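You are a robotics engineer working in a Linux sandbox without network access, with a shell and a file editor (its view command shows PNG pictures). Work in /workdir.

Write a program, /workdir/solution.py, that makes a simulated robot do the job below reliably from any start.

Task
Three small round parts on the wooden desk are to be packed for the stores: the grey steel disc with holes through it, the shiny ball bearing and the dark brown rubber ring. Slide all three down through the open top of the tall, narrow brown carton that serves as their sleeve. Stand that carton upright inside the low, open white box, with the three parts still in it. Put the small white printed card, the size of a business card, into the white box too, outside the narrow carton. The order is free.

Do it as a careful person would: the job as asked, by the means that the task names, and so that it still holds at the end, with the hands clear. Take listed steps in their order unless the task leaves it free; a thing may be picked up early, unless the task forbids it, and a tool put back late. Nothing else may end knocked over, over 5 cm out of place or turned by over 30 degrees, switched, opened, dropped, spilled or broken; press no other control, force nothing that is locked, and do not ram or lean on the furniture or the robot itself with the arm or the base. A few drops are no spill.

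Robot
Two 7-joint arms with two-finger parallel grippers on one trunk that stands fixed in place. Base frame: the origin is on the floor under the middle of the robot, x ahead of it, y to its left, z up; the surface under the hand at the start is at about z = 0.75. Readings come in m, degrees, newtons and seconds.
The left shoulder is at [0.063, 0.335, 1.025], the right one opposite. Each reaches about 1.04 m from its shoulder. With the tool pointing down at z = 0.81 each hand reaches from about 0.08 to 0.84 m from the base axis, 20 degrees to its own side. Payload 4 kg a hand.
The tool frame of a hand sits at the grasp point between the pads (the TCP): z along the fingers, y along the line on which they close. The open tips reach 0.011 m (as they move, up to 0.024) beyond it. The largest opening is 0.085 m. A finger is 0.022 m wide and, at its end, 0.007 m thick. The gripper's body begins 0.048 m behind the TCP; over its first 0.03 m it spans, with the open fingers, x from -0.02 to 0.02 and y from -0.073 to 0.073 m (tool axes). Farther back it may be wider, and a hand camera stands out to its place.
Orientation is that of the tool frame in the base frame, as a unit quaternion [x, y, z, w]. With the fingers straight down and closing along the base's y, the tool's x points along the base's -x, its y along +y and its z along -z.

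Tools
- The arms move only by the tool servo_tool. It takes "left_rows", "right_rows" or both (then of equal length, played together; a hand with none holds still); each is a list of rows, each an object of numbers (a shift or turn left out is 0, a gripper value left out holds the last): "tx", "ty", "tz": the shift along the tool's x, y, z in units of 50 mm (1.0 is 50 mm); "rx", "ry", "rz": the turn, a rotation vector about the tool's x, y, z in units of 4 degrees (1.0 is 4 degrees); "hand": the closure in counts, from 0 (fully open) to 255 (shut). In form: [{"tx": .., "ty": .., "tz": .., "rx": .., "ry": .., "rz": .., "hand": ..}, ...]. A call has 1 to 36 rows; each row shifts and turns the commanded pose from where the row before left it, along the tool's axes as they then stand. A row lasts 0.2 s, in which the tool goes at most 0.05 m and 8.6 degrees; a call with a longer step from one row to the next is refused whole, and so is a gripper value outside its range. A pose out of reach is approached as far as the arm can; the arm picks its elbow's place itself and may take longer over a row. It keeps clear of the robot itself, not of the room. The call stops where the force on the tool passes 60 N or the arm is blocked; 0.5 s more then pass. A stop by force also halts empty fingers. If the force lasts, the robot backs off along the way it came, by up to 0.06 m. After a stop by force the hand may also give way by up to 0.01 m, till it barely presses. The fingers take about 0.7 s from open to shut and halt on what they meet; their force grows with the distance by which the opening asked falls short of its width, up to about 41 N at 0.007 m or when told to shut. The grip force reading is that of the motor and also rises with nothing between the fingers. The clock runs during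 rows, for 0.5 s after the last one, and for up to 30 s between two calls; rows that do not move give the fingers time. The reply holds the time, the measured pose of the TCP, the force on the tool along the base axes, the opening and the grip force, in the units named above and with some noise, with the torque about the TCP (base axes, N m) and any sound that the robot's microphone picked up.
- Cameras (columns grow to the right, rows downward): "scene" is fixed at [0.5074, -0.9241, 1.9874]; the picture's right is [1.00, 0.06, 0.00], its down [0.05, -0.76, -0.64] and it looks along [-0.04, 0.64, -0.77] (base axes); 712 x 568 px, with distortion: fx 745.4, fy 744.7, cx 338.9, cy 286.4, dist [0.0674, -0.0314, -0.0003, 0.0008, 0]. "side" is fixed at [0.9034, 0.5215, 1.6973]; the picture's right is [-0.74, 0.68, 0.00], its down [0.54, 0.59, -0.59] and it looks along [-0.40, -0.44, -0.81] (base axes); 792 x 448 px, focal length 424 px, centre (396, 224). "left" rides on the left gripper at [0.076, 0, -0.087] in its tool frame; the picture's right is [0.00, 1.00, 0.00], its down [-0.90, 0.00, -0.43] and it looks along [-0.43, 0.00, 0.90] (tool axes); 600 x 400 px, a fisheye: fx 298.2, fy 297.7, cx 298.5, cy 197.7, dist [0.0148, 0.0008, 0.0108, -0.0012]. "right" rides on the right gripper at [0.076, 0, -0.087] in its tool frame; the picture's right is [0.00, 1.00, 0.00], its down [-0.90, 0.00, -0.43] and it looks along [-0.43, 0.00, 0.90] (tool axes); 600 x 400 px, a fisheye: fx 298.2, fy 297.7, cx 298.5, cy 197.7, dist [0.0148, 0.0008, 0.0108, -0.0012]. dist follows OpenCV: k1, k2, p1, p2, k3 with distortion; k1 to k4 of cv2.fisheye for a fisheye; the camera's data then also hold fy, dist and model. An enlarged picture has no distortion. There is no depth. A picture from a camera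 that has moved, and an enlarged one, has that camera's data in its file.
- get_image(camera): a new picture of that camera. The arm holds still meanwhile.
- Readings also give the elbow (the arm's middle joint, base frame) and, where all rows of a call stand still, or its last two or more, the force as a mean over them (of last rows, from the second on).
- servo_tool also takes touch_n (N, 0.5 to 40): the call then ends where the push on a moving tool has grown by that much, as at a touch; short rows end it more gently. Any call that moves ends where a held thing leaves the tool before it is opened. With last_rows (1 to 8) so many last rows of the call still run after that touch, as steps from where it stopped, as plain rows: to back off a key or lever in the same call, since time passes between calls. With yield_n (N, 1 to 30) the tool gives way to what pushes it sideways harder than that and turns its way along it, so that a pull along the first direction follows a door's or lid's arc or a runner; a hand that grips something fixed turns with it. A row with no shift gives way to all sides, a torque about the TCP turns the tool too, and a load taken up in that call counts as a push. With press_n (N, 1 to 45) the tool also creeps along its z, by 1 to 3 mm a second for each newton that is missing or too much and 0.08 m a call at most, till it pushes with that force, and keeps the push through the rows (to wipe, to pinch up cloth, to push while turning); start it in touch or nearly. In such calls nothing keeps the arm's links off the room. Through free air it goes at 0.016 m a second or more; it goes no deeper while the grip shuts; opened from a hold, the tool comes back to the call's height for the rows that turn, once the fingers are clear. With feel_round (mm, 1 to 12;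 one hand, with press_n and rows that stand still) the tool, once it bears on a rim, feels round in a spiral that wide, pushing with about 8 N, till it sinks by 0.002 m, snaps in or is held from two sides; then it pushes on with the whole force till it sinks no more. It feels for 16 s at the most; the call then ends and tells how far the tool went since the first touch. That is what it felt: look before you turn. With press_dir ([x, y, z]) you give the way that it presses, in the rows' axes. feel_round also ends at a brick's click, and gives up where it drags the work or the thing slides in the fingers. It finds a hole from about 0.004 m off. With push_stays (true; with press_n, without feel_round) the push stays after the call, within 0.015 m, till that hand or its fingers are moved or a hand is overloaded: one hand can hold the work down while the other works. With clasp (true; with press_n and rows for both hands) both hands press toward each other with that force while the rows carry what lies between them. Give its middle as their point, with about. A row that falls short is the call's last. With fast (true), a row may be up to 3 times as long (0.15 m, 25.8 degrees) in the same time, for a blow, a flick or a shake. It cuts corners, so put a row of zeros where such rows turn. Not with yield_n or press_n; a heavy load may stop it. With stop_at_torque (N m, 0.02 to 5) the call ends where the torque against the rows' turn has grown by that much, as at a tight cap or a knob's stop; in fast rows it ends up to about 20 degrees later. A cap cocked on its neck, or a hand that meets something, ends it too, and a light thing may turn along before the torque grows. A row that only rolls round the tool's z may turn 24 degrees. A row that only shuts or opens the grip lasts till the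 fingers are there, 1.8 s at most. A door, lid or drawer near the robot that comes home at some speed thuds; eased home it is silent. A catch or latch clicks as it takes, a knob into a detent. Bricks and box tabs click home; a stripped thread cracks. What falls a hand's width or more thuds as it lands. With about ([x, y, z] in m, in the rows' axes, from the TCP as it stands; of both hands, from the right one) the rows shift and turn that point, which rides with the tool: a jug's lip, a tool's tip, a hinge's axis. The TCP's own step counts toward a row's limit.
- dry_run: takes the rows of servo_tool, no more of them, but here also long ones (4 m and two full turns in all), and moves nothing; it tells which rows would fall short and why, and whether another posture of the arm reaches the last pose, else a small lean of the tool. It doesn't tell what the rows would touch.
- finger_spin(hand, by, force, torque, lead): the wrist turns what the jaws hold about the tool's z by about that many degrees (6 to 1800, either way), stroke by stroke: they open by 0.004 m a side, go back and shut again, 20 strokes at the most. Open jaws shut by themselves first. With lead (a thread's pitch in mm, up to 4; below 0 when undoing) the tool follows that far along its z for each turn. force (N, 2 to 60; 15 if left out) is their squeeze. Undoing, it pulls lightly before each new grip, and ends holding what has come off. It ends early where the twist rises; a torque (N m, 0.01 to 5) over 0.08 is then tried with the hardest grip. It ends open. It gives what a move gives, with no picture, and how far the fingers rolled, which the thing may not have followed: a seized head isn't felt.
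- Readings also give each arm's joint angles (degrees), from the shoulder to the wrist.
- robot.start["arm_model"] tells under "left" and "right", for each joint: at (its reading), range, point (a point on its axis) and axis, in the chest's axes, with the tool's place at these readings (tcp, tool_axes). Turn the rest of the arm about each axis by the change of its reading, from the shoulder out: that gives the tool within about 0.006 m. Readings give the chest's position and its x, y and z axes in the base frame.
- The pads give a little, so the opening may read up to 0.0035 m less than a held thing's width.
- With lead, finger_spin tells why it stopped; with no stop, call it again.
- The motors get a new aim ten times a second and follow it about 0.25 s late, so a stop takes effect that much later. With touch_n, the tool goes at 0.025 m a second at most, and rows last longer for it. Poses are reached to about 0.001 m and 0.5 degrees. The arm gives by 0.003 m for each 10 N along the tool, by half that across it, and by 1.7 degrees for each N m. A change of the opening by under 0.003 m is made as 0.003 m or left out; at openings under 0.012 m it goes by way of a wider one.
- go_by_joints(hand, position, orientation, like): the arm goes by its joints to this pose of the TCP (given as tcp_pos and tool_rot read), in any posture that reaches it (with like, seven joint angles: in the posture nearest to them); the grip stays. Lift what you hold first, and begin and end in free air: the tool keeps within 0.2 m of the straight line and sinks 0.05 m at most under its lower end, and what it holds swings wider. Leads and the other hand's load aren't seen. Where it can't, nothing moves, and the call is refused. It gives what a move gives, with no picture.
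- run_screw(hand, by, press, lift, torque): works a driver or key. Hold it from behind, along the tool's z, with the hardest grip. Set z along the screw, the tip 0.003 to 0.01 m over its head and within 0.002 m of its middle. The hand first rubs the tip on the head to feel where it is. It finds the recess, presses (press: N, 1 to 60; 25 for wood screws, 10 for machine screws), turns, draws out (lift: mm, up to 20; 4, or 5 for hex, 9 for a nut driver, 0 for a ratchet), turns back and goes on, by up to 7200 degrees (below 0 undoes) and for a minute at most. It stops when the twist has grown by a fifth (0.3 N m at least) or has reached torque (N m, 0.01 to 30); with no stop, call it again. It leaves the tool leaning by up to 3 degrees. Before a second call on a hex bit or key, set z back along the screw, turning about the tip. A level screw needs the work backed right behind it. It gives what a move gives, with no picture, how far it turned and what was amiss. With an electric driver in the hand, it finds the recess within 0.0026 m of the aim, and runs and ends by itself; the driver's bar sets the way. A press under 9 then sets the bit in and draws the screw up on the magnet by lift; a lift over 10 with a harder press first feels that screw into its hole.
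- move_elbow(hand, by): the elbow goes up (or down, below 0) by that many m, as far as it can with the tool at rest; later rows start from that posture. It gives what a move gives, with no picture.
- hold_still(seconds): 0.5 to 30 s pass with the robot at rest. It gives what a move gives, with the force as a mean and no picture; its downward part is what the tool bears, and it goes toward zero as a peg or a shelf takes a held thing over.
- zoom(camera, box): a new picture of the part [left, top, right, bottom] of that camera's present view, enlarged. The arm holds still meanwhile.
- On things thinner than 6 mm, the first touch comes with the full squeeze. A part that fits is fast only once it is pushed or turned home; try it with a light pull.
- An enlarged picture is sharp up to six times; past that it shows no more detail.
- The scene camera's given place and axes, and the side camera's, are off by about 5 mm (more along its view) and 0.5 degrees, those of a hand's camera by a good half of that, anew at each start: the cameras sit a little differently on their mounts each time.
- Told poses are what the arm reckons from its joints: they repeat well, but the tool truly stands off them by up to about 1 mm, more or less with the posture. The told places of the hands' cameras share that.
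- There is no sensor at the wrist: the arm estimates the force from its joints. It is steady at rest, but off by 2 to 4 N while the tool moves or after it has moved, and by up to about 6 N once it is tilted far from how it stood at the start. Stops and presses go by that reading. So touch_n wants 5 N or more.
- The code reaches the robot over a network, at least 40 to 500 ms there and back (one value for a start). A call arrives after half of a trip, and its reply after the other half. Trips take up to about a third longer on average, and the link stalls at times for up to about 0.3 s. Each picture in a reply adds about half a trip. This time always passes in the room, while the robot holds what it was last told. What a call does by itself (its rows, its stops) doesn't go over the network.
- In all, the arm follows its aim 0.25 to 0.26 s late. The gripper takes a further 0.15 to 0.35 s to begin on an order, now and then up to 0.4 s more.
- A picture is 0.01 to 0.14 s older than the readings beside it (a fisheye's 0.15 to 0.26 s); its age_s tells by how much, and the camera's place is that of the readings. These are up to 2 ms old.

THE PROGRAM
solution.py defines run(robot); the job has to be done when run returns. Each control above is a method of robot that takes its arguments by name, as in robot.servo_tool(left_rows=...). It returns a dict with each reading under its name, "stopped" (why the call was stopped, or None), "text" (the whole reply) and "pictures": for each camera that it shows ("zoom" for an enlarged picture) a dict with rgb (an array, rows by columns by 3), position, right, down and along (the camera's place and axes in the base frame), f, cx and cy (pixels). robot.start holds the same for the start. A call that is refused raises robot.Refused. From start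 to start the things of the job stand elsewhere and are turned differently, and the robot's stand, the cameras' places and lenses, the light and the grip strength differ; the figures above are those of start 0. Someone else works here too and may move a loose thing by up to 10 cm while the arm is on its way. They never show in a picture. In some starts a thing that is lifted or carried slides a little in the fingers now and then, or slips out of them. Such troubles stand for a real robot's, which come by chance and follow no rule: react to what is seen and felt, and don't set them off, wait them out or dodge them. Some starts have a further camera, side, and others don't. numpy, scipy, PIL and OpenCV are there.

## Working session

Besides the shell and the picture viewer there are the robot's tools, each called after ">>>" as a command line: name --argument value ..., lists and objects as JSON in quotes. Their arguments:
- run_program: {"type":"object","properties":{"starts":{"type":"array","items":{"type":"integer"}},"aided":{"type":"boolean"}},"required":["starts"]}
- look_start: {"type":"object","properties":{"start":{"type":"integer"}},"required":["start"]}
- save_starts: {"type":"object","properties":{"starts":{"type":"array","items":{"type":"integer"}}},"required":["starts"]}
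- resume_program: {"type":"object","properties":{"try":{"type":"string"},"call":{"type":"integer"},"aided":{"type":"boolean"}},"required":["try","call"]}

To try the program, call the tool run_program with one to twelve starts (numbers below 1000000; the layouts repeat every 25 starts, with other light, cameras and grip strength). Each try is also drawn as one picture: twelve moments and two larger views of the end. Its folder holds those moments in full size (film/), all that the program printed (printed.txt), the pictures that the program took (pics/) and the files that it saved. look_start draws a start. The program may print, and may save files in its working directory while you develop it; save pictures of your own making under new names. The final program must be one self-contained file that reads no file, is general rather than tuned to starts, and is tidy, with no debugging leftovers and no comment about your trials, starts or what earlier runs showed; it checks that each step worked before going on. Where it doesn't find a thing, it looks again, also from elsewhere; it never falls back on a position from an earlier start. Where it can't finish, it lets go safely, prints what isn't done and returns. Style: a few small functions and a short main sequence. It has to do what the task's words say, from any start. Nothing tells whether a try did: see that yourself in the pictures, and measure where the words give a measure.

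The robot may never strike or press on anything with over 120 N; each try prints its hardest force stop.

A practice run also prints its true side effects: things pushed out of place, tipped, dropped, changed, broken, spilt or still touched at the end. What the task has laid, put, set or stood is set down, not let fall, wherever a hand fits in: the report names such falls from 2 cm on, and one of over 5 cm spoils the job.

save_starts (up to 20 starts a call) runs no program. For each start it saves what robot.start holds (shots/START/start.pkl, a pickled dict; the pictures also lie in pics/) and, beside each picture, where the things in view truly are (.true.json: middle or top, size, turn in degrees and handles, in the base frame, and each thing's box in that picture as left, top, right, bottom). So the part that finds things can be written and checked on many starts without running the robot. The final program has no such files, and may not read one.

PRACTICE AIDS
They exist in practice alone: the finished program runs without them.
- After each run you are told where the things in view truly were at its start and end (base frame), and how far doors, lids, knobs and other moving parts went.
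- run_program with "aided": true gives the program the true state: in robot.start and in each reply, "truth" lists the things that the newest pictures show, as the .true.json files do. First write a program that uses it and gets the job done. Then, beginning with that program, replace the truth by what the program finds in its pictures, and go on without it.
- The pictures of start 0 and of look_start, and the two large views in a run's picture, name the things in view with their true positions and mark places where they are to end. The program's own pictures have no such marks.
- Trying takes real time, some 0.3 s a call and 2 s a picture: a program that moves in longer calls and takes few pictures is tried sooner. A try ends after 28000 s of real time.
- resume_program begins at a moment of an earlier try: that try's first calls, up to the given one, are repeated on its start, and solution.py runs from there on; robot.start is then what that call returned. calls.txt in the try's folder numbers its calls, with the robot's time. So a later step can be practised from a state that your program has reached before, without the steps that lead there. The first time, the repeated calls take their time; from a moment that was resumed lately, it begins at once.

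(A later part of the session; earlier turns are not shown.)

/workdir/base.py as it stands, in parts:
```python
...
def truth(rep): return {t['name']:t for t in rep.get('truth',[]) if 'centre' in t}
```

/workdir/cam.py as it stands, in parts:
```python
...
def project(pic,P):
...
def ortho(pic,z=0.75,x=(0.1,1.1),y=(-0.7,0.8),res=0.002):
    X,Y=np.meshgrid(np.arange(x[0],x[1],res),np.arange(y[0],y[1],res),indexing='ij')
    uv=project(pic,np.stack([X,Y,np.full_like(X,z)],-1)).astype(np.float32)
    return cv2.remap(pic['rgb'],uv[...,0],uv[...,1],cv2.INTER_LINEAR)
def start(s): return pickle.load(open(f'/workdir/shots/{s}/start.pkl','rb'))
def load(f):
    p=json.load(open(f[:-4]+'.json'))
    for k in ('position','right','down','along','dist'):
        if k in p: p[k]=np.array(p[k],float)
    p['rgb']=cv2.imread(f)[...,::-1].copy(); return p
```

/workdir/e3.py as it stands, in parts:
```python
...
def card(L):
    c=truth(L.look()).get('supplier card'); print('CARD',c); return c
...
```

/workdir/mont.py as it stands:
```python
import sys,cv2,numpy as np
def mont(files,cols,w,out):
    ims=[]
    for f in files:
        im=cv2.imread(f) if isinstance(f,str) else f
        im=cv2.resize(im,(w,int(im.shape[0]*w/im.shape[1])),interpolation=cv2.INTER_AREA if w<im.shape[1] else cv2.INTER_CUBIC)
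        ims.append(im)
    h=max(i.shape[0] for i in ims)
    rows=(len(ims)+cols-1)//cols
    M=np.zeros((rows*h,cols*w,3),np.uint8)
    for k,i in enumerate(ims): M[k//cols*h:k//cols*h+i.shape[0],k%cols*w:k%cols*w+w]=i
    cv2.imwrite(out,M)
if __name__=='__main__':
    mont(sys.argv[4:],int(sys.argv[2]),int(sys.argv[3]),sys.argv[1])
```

View /workdir/v/a.jpg

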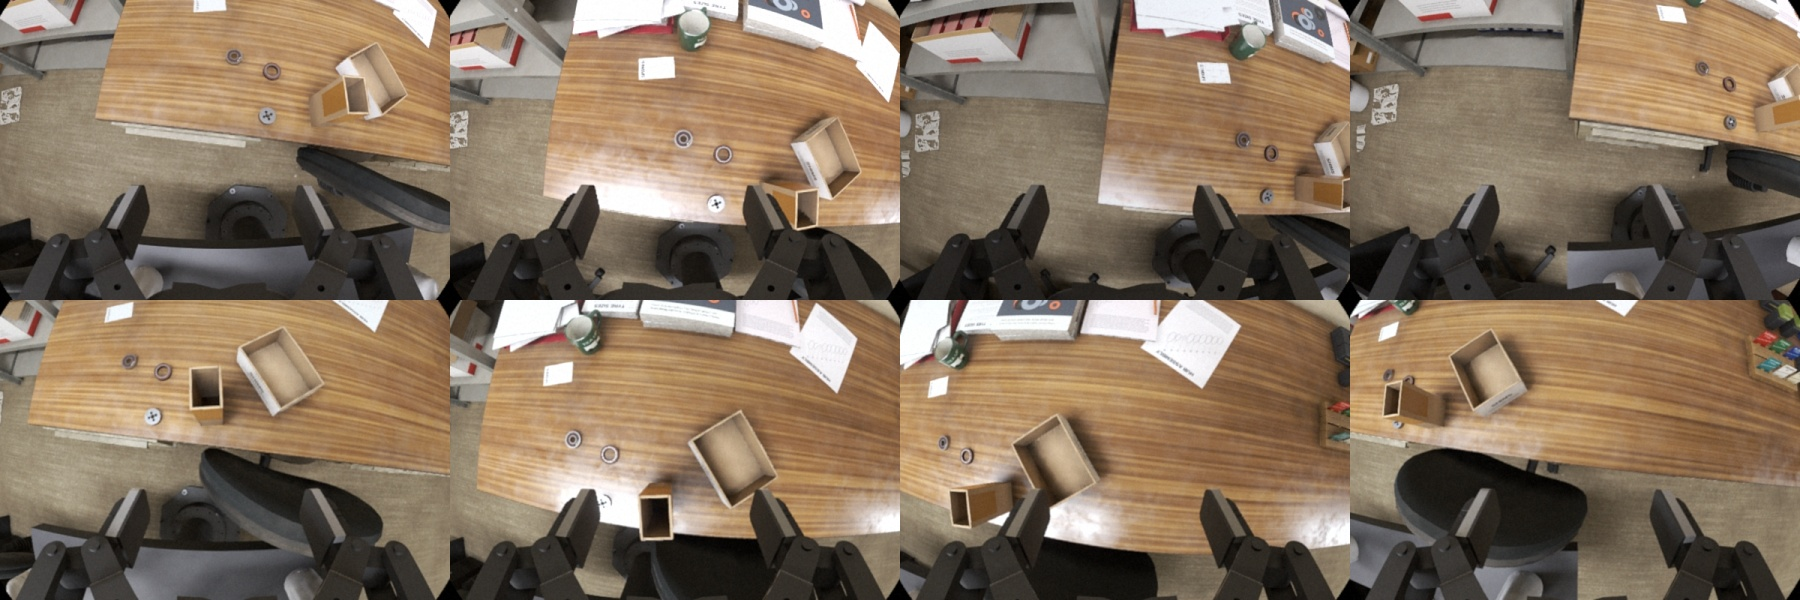

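```bash
cd /workdir; cat > t3.py <<'E'
from cam import *; from tab import truth; from mont import mont
import glob
def views(s): return [load(f) for f in sorted(glob.glob(f'runs/007_start{s}/pics/*_left.png')+glob.glob(f'runs/007_start{s}/pics/*_right.png'))]
if __name__=='__main__':
  rows=[]
  for s in (53,55,58,59):
    V=views(s)[2:]; T=truth(s%25)
    for n in ('threading die','ball bearing','oil seal','narrow carton'):
        c=T[n]['centre']; z=T[n]['foot_top_z'][1]; h=0.04 if n[0]!='n' else 0.06
        rows.append(np.hstack([ortho(v,z,(c[0]-h,c[0]+h),(c[1]-h,c[1]+h),h/50)[:100,:100,::-1] for v in V]))
  cv2.imwrite('v/a.jpg',np.hstack([np.vstack(rows[:8]),np.vstack(rows[8:])]))
  ims=[]
  for s in (0,3,8,20):
    p=start(s)['pictures']['left']; ims.append((255*(p['rgb'][215:400,120:480,::-1]/255)**0.7).astype(np.uint8))
  mont(ims,2,720,'v/b.jpg')
E
python3 t3.py
```

```text
(no output)
```

View /workdir/v/a.jpg

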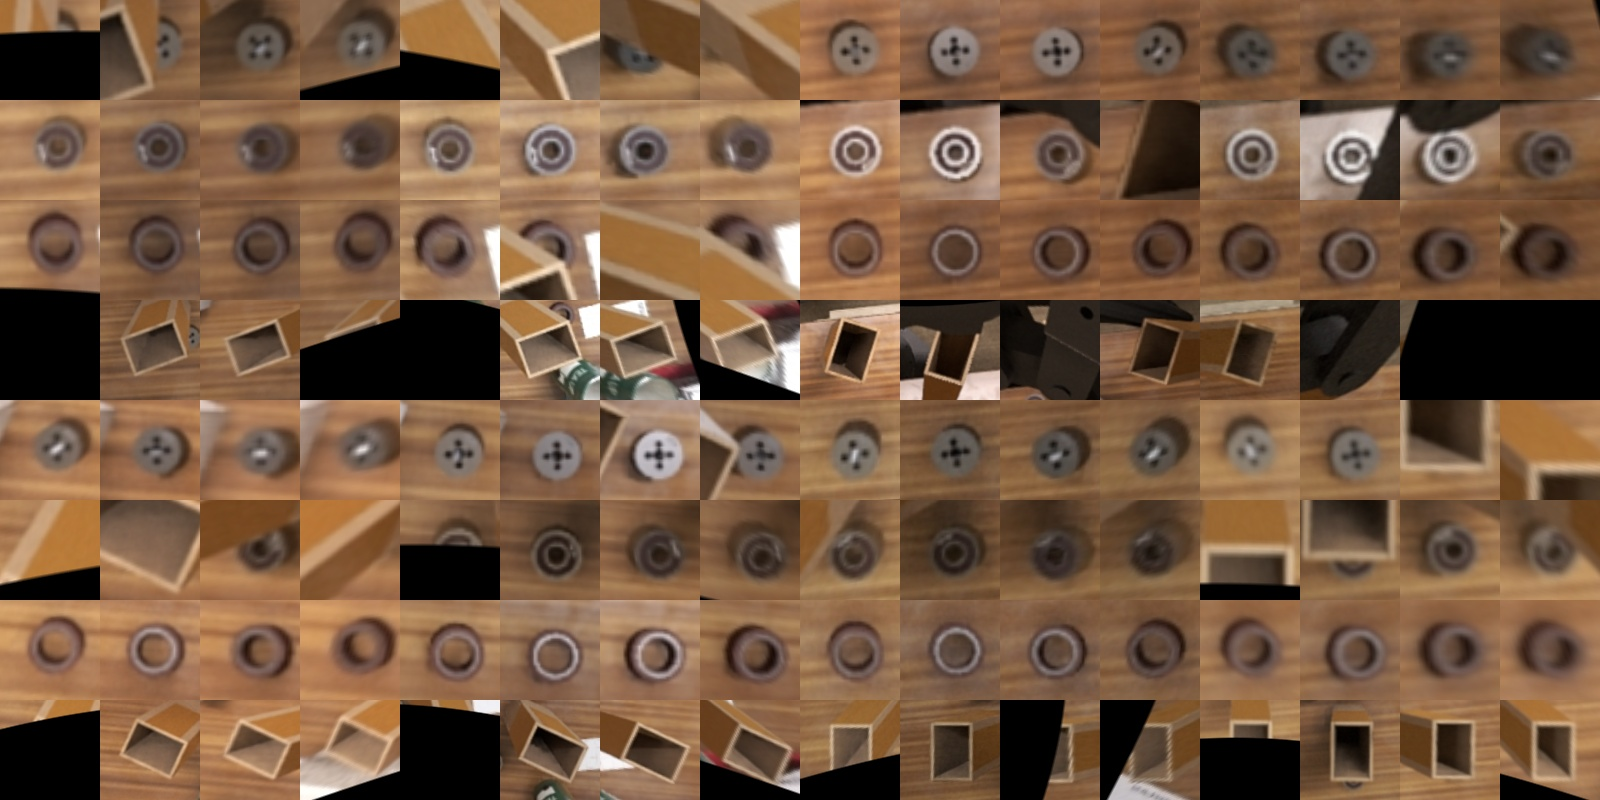

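View /workdir/v/b.jpg

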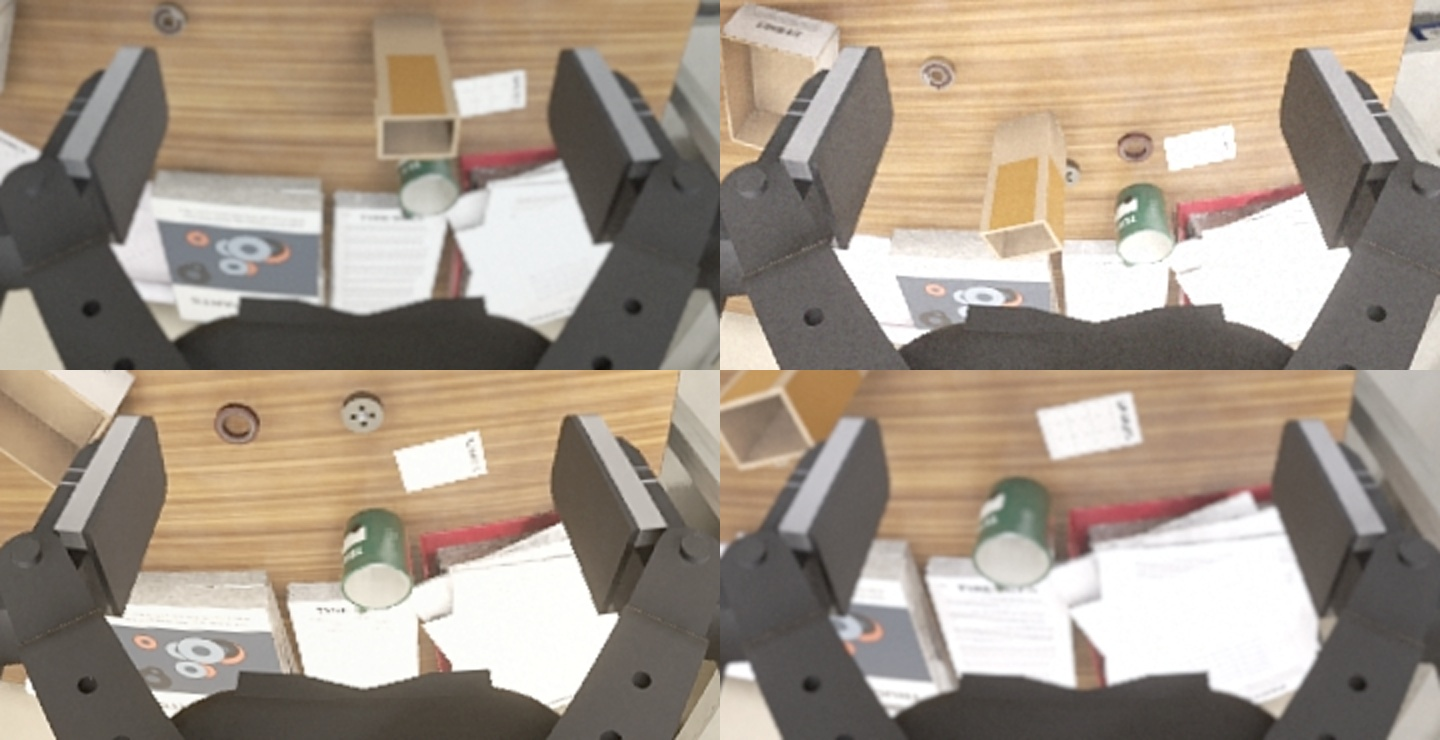

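```bash
cd /workdir; mkdir -p src; cat > t4.py <<'E'
from cam import *
from scipy.spatial.transform import Rotation as Rot
from scipy.optimize import minimize
from scipy.ndimage import map_coordinates as mc
def outline(h,tip=0.011,t=0.007,xx=0.011):
    segs=[((xx,h+.001,tip),(xx,h+t-.001,tip),(0,0,1)),((xx-.002,h,tip),(-xx+.002,h,tip),(0,-1,0)),((-xx,h,tip-.003),(-xx,h,tip-.034),(0,-1,0)),((xx,h+t,tip-.001),(xx,h+t,tip-.008),(0,1,0))]
    P=np.concatenate([np.linspace(a,b,10) for a,b,n in segs]); N=np.concatenate([[n]*10 for a,b,n in segs])
    return np.r_[P,P*[1,-1,1]],np.r_[N,N*[1,-1,1]]
res=[];offs=[]
for s in range(40):
    d=start(s)
    for side in ('left','right'):
        p=d['pictures'][side]; R=Rot.from_quat(d[side+'_tool_rot']).as_matrix(); T=np.array(d[side+'_tcp_pos'])
        im=p['rgb'][...,0].astype(float); P,N=outline(d[side+'_width']/2)
        def con(sh,P):
            return sum(sg*mc(im,project(p,T+(P-sh+sg*e*N)@R.T).T[::-1],order=1) for e in (.0003,.0007,.0012) for sg in (1,-1))
        g=np.stack(np.meshgrid(*[np.arange(-6,6.1,1.5)]*3),-1).reshape(-1,3)
        x=g[np.argmax([con(x/1000,P).mean() for x in g])]
        r=minimize(lambda x:-con(x/1000,P).mean(),x,method='Nelder-Mead',options=dict(initial_simplex=x+np.r_[np.zeros((1,3)),np.eye(3)]))
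        res.append(np.r_[r.x,R.T@(p['position']-T)*1000])
        e=np.arange(-1.5,1.5,.05); offs.append(e[np.argmax([con(r.x/1000,P+N*k/1000).reshape(8,10).mean(1) for k in e],0)])
np.set_printoptions(precision=2,suppress=True); res=np.array(res); print(res.mean(0),res.std(0)); print(np.median(offs,0),np.std(offs,0)); print(res[:6])
E
python3 t4.py
```

```text
[  1.3    0.69  -0.73  75.77  -0.36 -85.81] [2.4  2.09 3.08 0.27 0.87 0.37]
[-0.45  0.2  -0.2  -0.25 -0.55  0.2  -0.15  0.1 ] [0.78 0.41 0.42 0.87 0.85 0.46 0.35 0.77]
[[  0.5   -0.67  -4.46  75.6    0.5  -85.5 ]
 [  0.72   4.85  -2.85  76.23  -1.03 -86.15]
 [  2.18  -1.38   4.74  75.5    0.35 -85.2 ]
 [  0.4   -0.11   1.14  75.9   -1.1  -85.8 ]
 [ -0.27   0.09  -1.82  75.6    0.2  -85.4 ]
 [ -2.42   1.73   1.8   75.7   -1.2  -86.1 ]]
```

```bash
cd /workdir; cat > src/a_head.py <<'E'
"""Pack three round parts into a narrow carton, stand it in a white box, and add a card."""
from dataclasses import dataclass
from itertools import product

import cv2
import numpy as np
from scipy import ndimage
from scipy.spatial.transform import Rotation

DESK = 0.75                             # height of the desk top
CARTON = np.array([0.05, 0.07, 0.17])   # outer sizes, m
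BOX = np.array([0.12, 0.16, 0.07])
CARD = np.array([0.055, 0.085, 0.001])
WALL = 0.004                            # thickness of the cardboard
UP = np.array([0.0, 0.0, 1.0])


class Setback(Exception):
    """A step did not work out: look again and repeat it."""


# ---------------------------------------------------------------- geometry

def turn(axis, degrees):
    return Rotation.from_euler(axis, degrees, degrees=True).as_matrix()


def pointing_down(yaw, pitch=0.0, roll=0.0):
    """Tool orientation with the camera's side toward `yaw`; a pitch below 0 lifts that side."""
    return Rotation.from_euler("ZYX", [yaw, pitch, roll + 180], degrees=True).as_matrix()


def wrap(angle, period=360):
    return (angle + period / 2) % period - period / 2


def to_room(spot, local):
    """Points given in the frame of a spot (x, y, yaw) on the desk, in the base frame."""
    return np.asarray(local) @ turn("z", spot[2]).T + [spot[0], spot[1], DESK]


def to_local(spot, points):
    return (np.asarray(points) - [spot[0], spot[1], DESK]) @ turn("z", spot[2])


def tip_reach(width):
    """How far the fingertips stand beyond the TCP at this opening."""
    return np.sqrt(0.05715 ** 2 - (width / 2 - 0.0055) ** 2) - 0.0326


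def hand_balls(width):
    """Fingers, body and camera of a hand as balls (x, y, z, radius) in the tool frame."""
    y, tip = width / 2, tip_reach(width)
    half = [(0.007, y + 0.0035, tip - 0.004, 0.005), (-0.007, y + 0.0035, tip - 0.004, 0.005),
            (0.006, y + 0.005, tip - 0.014, 0.007), (-0.006, y + 0.005, tip - 0.014, 0.007),
            (0, y + 0.007, tip - 0.027, 0.012), (0, y + 0.012, tip - 0.046, 0.018),
            (0, y / 2 + 0.036, tip / 2 - 0.054, 0.018), (0, y / 6 + 0.049, -0.062, 0.018),
            (0, 0.035, -0.08, 0.025), (0.06, 0.025, -0.15, 0.025)]
    middle = [(0, 0, -0.076, 0.028), (0.082, 0, -0.1, 0.026), (0.05, 0, -0.115, 0.022),
              (-0.04, 0, -0.1, 0.026)] + [(0, 0, -z, 0.048) for z in np.arange(0.11, 0.32, 0.04)]
    return np.array(half + [(a, -b, c, r) for a, b, c, r in half] + middle)


E
cat > src/b_vision.py <<'E'
# ---------------------------------------------------------------- seeing

LIGHT, YELLOW, RED = np.array([1, 1, 1]) / 3, np.array([0, 1, -1]), np.array([1, -1, 0])
BLUE = np.array([0, 0, 1])
CELL = 0.002
AREA = np.stack(np.meshgrid(np.arange(0.1, 1.1, CELL), np.arange(-0.8, 0.8, CELL), [0],
                            indexing="ij"), -1)[:, :, 0]


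class View:
    """A hand camera's picture, which tells the log colour seen at points of the room."""

    def __init__(self, picture, shift=0.0, hidden=()):
        self.picture = picture
        self.eye = np.asarray(picture["position"]) + shift
        self.axes = np.array([picture["right"], picture["down"], picture["along"]])
        self.colour = np.log(picture["rgb"].astype(np.float32) + 15)
        blind = np.ones(self.colour.shape[:2], np.uint8)
        cv2.circle(blind, (int(picture["cx"]), int(picture["cy"])), int(1.08 * picture["f"]), 0, -1)
        for *centre, radius in hidden:
            size = picture["f"] * radius / np.linalg.norm(centre - self.eye)
            cv2.circle(blind, self.pixels(centre).astype(int).tolist(), int(size + 3), 1, -1)
        self.colour[blind > 0] = np.nan

    def pixels(self, points):
        lens = self.picture
        x, y, z = np.moveaxis((points - self.eye) @ self.axes.T, -1, 0)
        off_axis = np.hypot(x, y) + 1e-9
        angle = np.arctan2(off_axis, z)
        scale = angle * np.polyval([*lens["dist"][::-1], 1], np.minimum(angle, 1.5) ** 2) / off_axis
        return np.stack([lens["cx"] + lens["f"] * scale * x, lens["cy"] + lens["fy"] * scale * y], -1)

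    def at(self, points):
        """Colours at an array of points; NaN where they aren't in sight."""
        where = self.pixels(points).astype(np.float32).reshape(len(points), -1, 2)
        return cv2.remap(self.colour, where, None, cv2.INTER_LINEAR,
                         borderValue=(np.nan,) * 3).reshape(points.shape)


@dataclass
class Outline:
    """An edge of a thing, in pieces, across which a tone falls by about `step`."""
    points: np.ndarray      # piece, point, xyz in the thing's frame
    normals: np.ndarray
    tone: np.ndarray
    step: float
    reach: tuple            # how far the tone is compared on the high and the low side
    yaws: range = range(1)

    def probes(self):
        """Points just on the high side and just on the low side of the edge."""
        offsets = np.outer([-self.reach[0], self.reach[1]], [0.3, 0.65, 1])
        return self.points + offsets[:, :, None, None, None] * self.normals


def pieces(corners):
    """Points and outward normals along a level, anticlockwise polyline."""
    start, end = np.array(corners[:-1], float), np.array(corners[1:], float)
    points = start[:, None] + np.linspace(0.1, 0.9, 6)[:, None] * (end - start)[:, None]
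    normals = np.cross(end - start, UP) / np.linalg.norm(end - start, axis=1, keepdims=True)
    return points, np.broadcast_to(normals[:, None], points.shape)


def rectangle(size, inward=False):
    corners = np.array([(1, 0, 2), (1, 1, 2), (0, 1, 2), (-1, 1, 2), (-1, 0, 2), (-1, -1, 2),
                        (0, -1, 2), (1, -1, 2), (1, 0, 2)]) * size / 2
    return pieces(corners[::-1] if inward else corners)


def circle(radius, height):
    angle = np.radians(np.arange(0, 360, 7.5)).reshape(8, 6)
    normals = np.stack([np.cos(angle), np.sin(angle), 0 * angle], -1)
    return radius * normals + height * UP, normals


HOLLOW = np.array([2 * WALL, 2 * WALL, 0])
OUTLINES = {
    "carton": Outline(*rectangle(CARTON - HOLLOW, True), LIGHT, 0.5, (0.003, 0.005), range(0, 180, 6)),
    "box": Outline(*rectangle(BOX - HOLLOW, True), LIGHT, 0.2, (0.003, 0.005), range(0, 180, 3)),
    "card": Outline(*rectangle(CARD), BLUE, 0.6, (0.004, 0.004), range(0, 180, 6)),
    "part": Outline(*circle(0.0205, 0.009), -YELLOW, 0.2, (0.006, 0.009)),
    "corner": Outline(*pieces([(0, y, 0) for y in (-0.28, -0.21, -0.14, -0.07)]
                              + [(x, 0, 0) for x in (0, 0.06, 0.12, 0.18, 0.24)]),
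                      -RED, 0.15, (0.006, 0.006), range(-24, 25, 2)),
}


def known_mean(values, axis, least=1):
    """Mean of the values that aren't NaN; NaN where fewer than `least` are known."""
    count = np.isfinite(values).sum(axis)
    return np.where(count >= least, np.nansum(values, axis) / np.maximum(count, 1), np.nan)


def likeness(outline, views, spots):
    """For each spot, how well the views show the outline there: about 0 to 1."""
    probes = outline.probes()
    turned = np.einsum("sij,...j->s...i", turn("z", spots[:, 2:]), probes)
    points = turned + (spots * [1, 1, 0] + DESK * UP)[:, None, None, None, None]
    scores = []
    for view in views:
        tone = view.at(points) @ outline.tone
        fall = np.tanh((tone[:, 0] - tone[:, 1]).mean(1) / outline.step)
        piece = known_mean(fall, 2, 3)
        mean = known_mean(piece, 1, 5)
        scores.append(mean - 0.7 * known_mean(np.abs(piece - mean[:, None]), 1))
    ranked = np.sort(np.nan_to_num(scores, nan=0.0), 0)
    return ranked[-min(len(views), 3):].mean(0)


def climb(score, start, span, rounds=5):
    """The best value near `start` and its score, on ever finer grids."""
    best = np.array(start, float)
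    grid = np.array(list(product(*[np.linspace(-s, s, 5) if s else [0] for s in span])))
    for level in range(rounds):
        tried = best + grid / 2 ** level
        scores = score(tried)
        best = tried[np.argmax(scores)]
    return best, scores.max()


def candidates(outline, views, region, count):
    """Rough spots in a region of AREA where the views, laid over each other, show the outline."""
    rows, columns = ndimage.find_objects(ndimage.maximum_filter(region, 121).astype(int))[0]
    plane = AREA[rows, columns] + (DESK + outline.points[..., 2].mean()) * UP
    layers = []
    for view in views:
        tone = view.at(plane) @ outline.tone
        around = cv2.blur(np.nan_to_num(tone), (31, 31)) / (cv2.blur(1.0 * np.isfinite(tone), (31, 31)) + 1e-9)
        layers.append(np.tanh((tone - around) / outline.step / 2))
    fused = np.nan_to_num(known_mean(np.array(layers), 0)).astype(np.float32)
    responses = []
    for yaw in outline.yaws:
        cells = np.round(outline.probes() @ turn("z", yaw).T / CELL).astype(int)[..., :2]
        half = np.abs(cells).max() + 3
        kernel = np.zeros((2 * half + 1,) * 2, np.float32)
        for side, sign in zip(cells + half, (1, -1)):
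            np.add.at(kernel, (side[..., 0], side[..., 1]), sign)
        responses.append(cv2.filter2D(fused, -1, cv2.GaussianBlur(kernel, (0, 0), 0.7)))
    best, which = np.max(responses, 0), np.argmax(responses, 0)
    peaks = np.argwhere((best == ndimage.maximum_filter(best, 11)) & region[rows, columns])
    peaks = sorted(map(tuple, peaks), key=lambda peak: -best[peak])[:count]
    return [(*plane[peak][:2], outline.yaws[which[peak]]) for peak in peaks]


def find(name, views, region, count=8):
    """Spots of a region that look like the named thing, as (spot, likeness), the best first."""
    outline = OUTLINES[name]
    span = (0.003, 0.003, outline.yaws.step * 0.6 if len(outline.yaws) > 1 else 0)
    found = [climb(lambda spots: likeness(outline, views, spots), rough, span)
             for rough in candidates(outline, views, region, count)]
    return sorted(found, key=lambda pair: -pair[1])


def camera_shift(pictures, position, rotation, width):
    """Where the hand camera truly sits, in the tool frame, from the outline of the open pads."""
    y, tip = width / 2, tip_reach(width)
    edges = [((0.011, y + 0.001, tip), (0.011, y + 0.006, tip), (0, 0, 1)),
             ((0.009, y, tip), (-0.009, y, tip), (0, -1, 0)),
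             ((-0.011, y, tip - 0.003), (-0.011, y, tip - 0.034), (0, -1, 0))]
    probes = np.array([[np.linspace(a, b, 10) + gap * np.array(out) for a, b, out in edges]
                       for gap in (0.0004, 0.0009, 0.0015, -0.0004, -0.0009, -0.0015)])
    probes = np.concatenate([probes, probes * [1, -1, 1]], 1)
    warmth = np.mean([picture["rgb"] @ np.array([1.0, 0, -1]) for picture in pictures], 0)
    view = View(pictures[-1])

    def contrast(shifts):
        pixels = view.pixels((probes - shifts[:, None, None, None]) @ rotation.T + position)
        seen = ndimage.map_coordinates(warmth, np.moveaxis(pixels, -1, 0)[::-1], order=1)
        return (seen[:, :3] - seen[:, 3:]).mean((1, 2, 3))

    tried = np.array(list(product(np.arange(-0.009, 0.0091, 0.001), repeat=3)))
    return climb(contrast, tried[np.argmax(contrast(tried))], [0.001] * 3)[0]


E
cat > t5.py <<'E'
import time,glob
exec(open('src/a_head.py').read()+open('src/b_vision.py').read())
from cam import load; from tab import truth
np.set_printoptions(precision=1,suppress=True,linewidth=200)
def views(s,cal=True):
    out={}
    for side,sg in (('left',1),('right',-1)):
        P=[load(f) for f in sorted(glob.glob(f'runs/007_start{s}/pics/*_{side}.png'))][1:]
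        p=P[-1]; A=np.array([p['right'],p['down'],p['along']]).T
        a=np.radians(25.55); R=A@np.array([[0,1,0],[-np.cos(a),0,-np.sin(a)],[-np.sin(a),0,np.cos(a)]])
        sh=camera_shift(P,p['position']-R@([0.0756,0.0004,-0.0854] if side=='left' else [0.0759,-0.0011,-0.086]),R,0.0853)
        out[side]=[View(p,R@sh*cal,[(*(p['position']+R@sh+R@(b[:3]-sh-[0.076,0,-0.086])),b[3]) for b in hand_balls(0.085) if b[2]>-0.09]) for p in P]
    return out
if __name__=='__main__':
  E={}
  for s in range(50,62):
    T=truth(s%25); W=views(s); V=W['left']+W['right']; reg=np.ones(AREA.shape[:2],bool); t=time.time(); W0=views(s,0)
    for n,tn in (('carton',['narrow carton']),('box',['small white box']),('card',['supplier card']),('part',['threading die','ball bearing','oil seal']),('corner',[])):
        F=find(n,V,reg); o=[]
        for k in tn:
            c=np.array([*T[k]['centre'][:2],T[k]['yaw']]); i=np.argmin([np.hypot(*(f[0]-c)[:2]) for f in F]); f=F.pop(i); e=f[0]-c
            o.append('#%d %.2f %s'%(i,f[1],np.r_[e[:2]*1000,wrap(e[2],180) if n!='part' else 0]))
            if n!='card':
              for side in W:
                for cal,w in ((1,W),(0,W0)):
                    g=climb(lambda sp:likeness(OUTLINES[n],w[side],sp),c,(.004,.004,2 if n!='part' else 0)); E.setdefault((n,side,cal),[]).append((g[0]-c)[:2]*1000)
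        if n=='corner':
            f=F.pop(0); o.append('%.2f %s %.1f'%(f[1],to_local(f[0],T['supplier card']['centre'])[:2]*1000,T['supplier card']['yaw']-f[0][2]))
        print(s,n,*o,'| false %.2f'%F[0][1],F[0][0][:2]*100)
  for k,e in E.items(): print(k,np.median(e,0),1.48*np.median(abs(e-np.median(e,0)),0))
E
time python3 t5.py | sort -k2,2 -s
```

```text
('carton', 'left', 1) [2.2 1.9] [1.8 1.2]
('carton', 'left', 0) [0.3 3.8] [3.7 3.7]
('box', 'left', 1) [1.7 4.1] [1.8 3.1]
('box', 'left', 0) [-0.2  4.3] [3.5 5.1]
('part', 'left', 1) [3.1 1.7] [2.3 2.1]
('part', 'left', 0) [0.5 1.3] [2.8 4.3]
('carton', 'right', 1) [3.1 2.5] [1.4 2. ]
('carton', 'right', 0) [-0.1  2.6] [4.  3.9]
('box', 'right', 1) [2.8 2.2] [1.5 0.9]
('box', 'right', 0) [-0.5  2.2] [5. 2.]
('part', 'right', 1) [4.4 3.3] [2.1 1.7]
('part', 'right', 0) [1.9 3.6] [3.2 4.3]
50 box #0 0.80 [ 3.8 -0.6  0.1] | false 0.37 [93.9 -2.9]
51 box #0 0.75 [ 6.6  2.4 -0.3] | false 0.24 [99.7  4.3]
52 box #0 0.85 [-1.4  2.3 -0.2] | false 0.20 [97.8 48.5]
53 box #0 0.80 [ 2.8 -0.2 -0.1] | false 0.19 [ 16.  -29.5]
54 box #0 0.81 [ 2.7 -1.  -0.3] | false 0.23 [98.6  1.4]
55 box #0 0.81 [2.7 3.6 0.2] | false 0.19 [ 60.8 -36.9]
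56 box #0 0.85 [ 2.6  2.2 -0.2] | false 0.24 [94.9 55.8]
57 box #0 0.90 [ 5.9  1.8 -0.2] | false 0.33 [ 51.7 -15.3]
58 box #0 0.83 [ 3.   2.3 -0.3] | false 0.25 [83.4 66.9]
59 box #0 0.74 [ 2.4  3.7 -0.6] | false 0.24 [ 55.5 -10.6]
60 box #0 0.72 [ 2.1 -1.1 -0.8] | false 0.24 [92.7 51.4]
61 box #0 0.76 [ 1.7  3.  -0.3] | false 0.23 [ 57.3 -27.5]
50 card #0 0.76 [0.7 2.  0.9] | false 0.27 [ 79.3 -41.8]
51 card #0 0.63 [5.9 3.2 0.5] | false 0.24 [ 89.7 -42.2]
52 card #0 0.78 [4.  3.8 0.2] | false 0.27 [ 78.8 -53. ]
53 card #0 0.78 [1.5 3.4 0.1] | false 0.13 [ 99.7 -10. ]
54 card #0 0.67 [3.4 0.9 0.4] | false 0.26 [ 84.7 -45.8]
55 card #0 0.76 [1.6 1.7 0.2] | false 0.16 [ 83.  -65.9]
56 card #0 0.70 [ 3.2 -1.3  0.7] | false 0.02 [ 13.9 -10.8]
57 card #0 0.73 [4.3 5.8 0.3] | false 0.14 [68.9 29.4]
58 card #0 0.86 [2.9 3.7 0.2] | false 0.19 [69.7 33.7]
59 card #0 0.82 [1.8 5.1 0.5] | false 0.16 [ 97.3 -10.4]
60 card #0 0.78 [ 1.3 -0.3  0.3] | false 0.18 [ 84.2 -53.6]
61 card #0 0.70 [3.  3.1 0.4] | false 0.25 [ 80.6 -58.4]
50 carton #0 0.83 [ 1.8  2.  -0.2] | false 0.12 [88.9 19.8]
51 carton #0 0.63 [ 5.   3.4 -0.6] | false 0.11 [89.1 19.7]
52 carton #0 0.89 [2.4 2.2 1. ] | false 0.12 [83.9 76.1]
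53 carton #0 0.57 [1.1 1.8 0.5] | false 0.12 [13.8 35.5]
54 carton #0 0.68 [ 3.2 -0.4  0. ] | false 0.17 [14.4 34.3]
55 carton #0 0.62 [1.8 1.5 0.4] | false 0.20 [85.1 62.9]
56 carton #0 0.86 [ 3.7 -1.1 -1.4] | false 0.11 [89.6  7.8]
57 carton #0 0.64 [4.1 3.7 0.1] | false 0.10 [90.  21.4]
58 carton #0 0.85 [2.8 2.8 0.1] | false 0.17 [65.1 68.8]
59 carton #0 0.73 [ 1.9  4.2 -0.1] | false 0.18 [14.2 32.7]
60 carton #0 0.83 [ 2.7  0.  -0.4] | false 0.18 [54.3 -2.5]
61 carton #0 0.90 [ 2.2  3.3 -0.1] | false 0.11 [86.9 73.7]
50 corner 0.42 [ -97.9 -241.1] 4.3 | false 0.28 [78.  49.2]
51 corner 0.27 [  47.5 -253.8] 9.0 | false 0.14 [82.2 58.6]
52 corner 0.53 [ 347.2 -255.9] 9.5 | false 0.13 [86.2 43.6]
53 corner 0.54 [ 345.9 -256.3] 9.8 | false 0.27 [71.2 53.5]
54 corner 0.27 [  50.4 -254.9] 9.0 | false 0.25 [58.1 54. ]
55 corner 0.34 [ -98.9 -244.8] 6.0 | false 0.28 [89.4 30.9]
56 corner 0.47 [ 347.8 -255. ] 8.9 | false 0.28 [86.1 51.7]
57 corner 0.14 [-415.6  643. ] 37.5 | false 0.07 [90.3 36.8]
58 corner 0.38 [ -99.4 -246.4] 6.2 | false 0.36 [73.6 58.7]
59 corner 0.29 [ 137.9 -257.6] 9.4 | false 0.28 [67.  52.5]
60 corner 0.57 [ 345.5 -252.5] 9.9 | false 0.31 [84.1 44.2]
61 corner 0.27 [ -98.6 -224.9] 6.6 | false 0.25 [91.  41.1]
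50 part #2 0.73 [0.3 5.6 0. ] #0 0.76 [2.3 3.2 0. ] #0 0.73 [1.9 0.4 0. ] | false 0.27 [78.6 53.4]
51 part #0 0.78 [5.8 2.3 0. ] #0 0.78 [5.3 4.2 0. ] #0 0.72 [6.7 2.8 0. ] | false 0.32 [72.7 34. ]
52 part #1 0.76 [-2.5  3.6  0. ] #0 0.78 [-2.2  3.9  0. ] #0 0.64 [-2.7  1.5  0. ] | false 0.18 [ 75.8 -52.1]
53 part #2 0.43 [5.4 1.7 0. ] #0 0.80 [3.1 1.9 0. ] #0 0.67 [-0.2  3.7  0. ] | false 0.29 [76.7 30. ]
54 part #2 0.73 [4.5 2.7 0. ] #0 0.80 [2.9 2.4 0. ] #0 0.74 [ 3.7 -0.6  0. ] | false 0.24 [ 81.7 -45. ]
55 part #1 0.73 [5.1 4.7 0. ] #0 0.75 [-183.    37.3    0. ] #1 0.33 [159.8 184.5   0. ] | false 0.34 [ 80.1 -65.1]
56 part #0 0.81 [3.2 4.2 0. ] #0 0.79 [4.2 3.9 0. ] #0 0.68 [ 5.3 -1.7  0. ] | false 0.20 [76. 29.]
57 part #0 0.84 [ 3.  -1.9  0. ] #0 0.77 [1.4 0.3 0. ] #0 0.75 [4.2 2.1 0. ] | false 0.39 [ 83.5 -42. ]
58 part #2 0.71 [5.8 5.9 0. ] #1 0.73 [3.9 3.3 0. ] #0 0.75 [5.  2.3 0. ] | false 0.38 [ 82.7 -38.3]
59 part #0 0.73 [4.9 3.5 0. ] #0 0.72 [4.6 4.5 0. ] #0 0.68 [0.6 4.4 0. ] | false 0.27 [ 88.6 -44.4]
60 part #1 0.80 [ 1.  -2.8  0. ] #0 0.80 [ 1.1 -1.2  0. ] #0 0.70 [ 3.6 -1.4  0. ] | false 0.28 [ 70.2 -13.5]
61 part #0 0.81 [3.9 2.4 0. ] #0 0.79 [3.9 3.3 0. ] #0 0.78 [2.4 2.3 0. ] | false 0.25 [77.7 19.5]
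real	1m42.343s
user	1m35.711s
sys	0m7.607s
```

```bash
cd /workdir; cat > t6.py <<'E'
from t5 import *
from mont import mont
ims=[]
for s in (50,55,57,61):
    W=views(s); V=W['left']+W['right']; plane=AREA+DESK*UP
    ahead=(abs(plane[...,0]-0.6)<0.12)&(abs(plane[...,1])<0.35)
    L=[]
    for v in V:
        c=v.at(plane); t=np.stack([c@RED,c@YELLOW],-1); t=cv2.blur(t,(3,3)); m=np.nanmedian(t[ahead],0); L.append(t-m)
    print(s,m*100)
    L=np.array(L); med=np.nanmedian(L,0)
    d=np.hypot(L[...,0]/0.11,L[...,1]/0.16)
    fr=known_mean(np.where(np.isfinite(d),d<1,np.nan),0)
    for a in (med[...,0]*2+0.7,med[...,1]*2+0.7,fr):
        ims.append(cv2.cvtColor((np.nan_to_num(a).clip(0,1)*255).astype(np.uint8),cv2.COLOR_GRAY2BGR))
mont(ims,3,500,'v/a.jpg')
import pickle
from cam import start
r=[]
for s in range(40):
    d=start(s)
    for side in ('left','right'):
        r.append(camera_shift([d['pictures'][side]],np.array(d[side+'_tcp_pos']),Rotation.from_quat(d[side+'_tool_rot']).as_matrix(),d[side+'_width'])*1000)
r=np.array(r); print(r[::2].mean(0),r[1::2].mean(0),r.std(0),abs(r).max(0))
E
python3 -W ignore t6.py
```

```text
50 [25.9 30.1]
55 [26.8 32.4]
57 [29.9 37.7]
61 [20.5 30.3]
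[ 1.9 -0.1 -0.6] [2.3 1.5 0.1] [2.1 1.7 3.2] [ 7.1  5.5 10.5]
```

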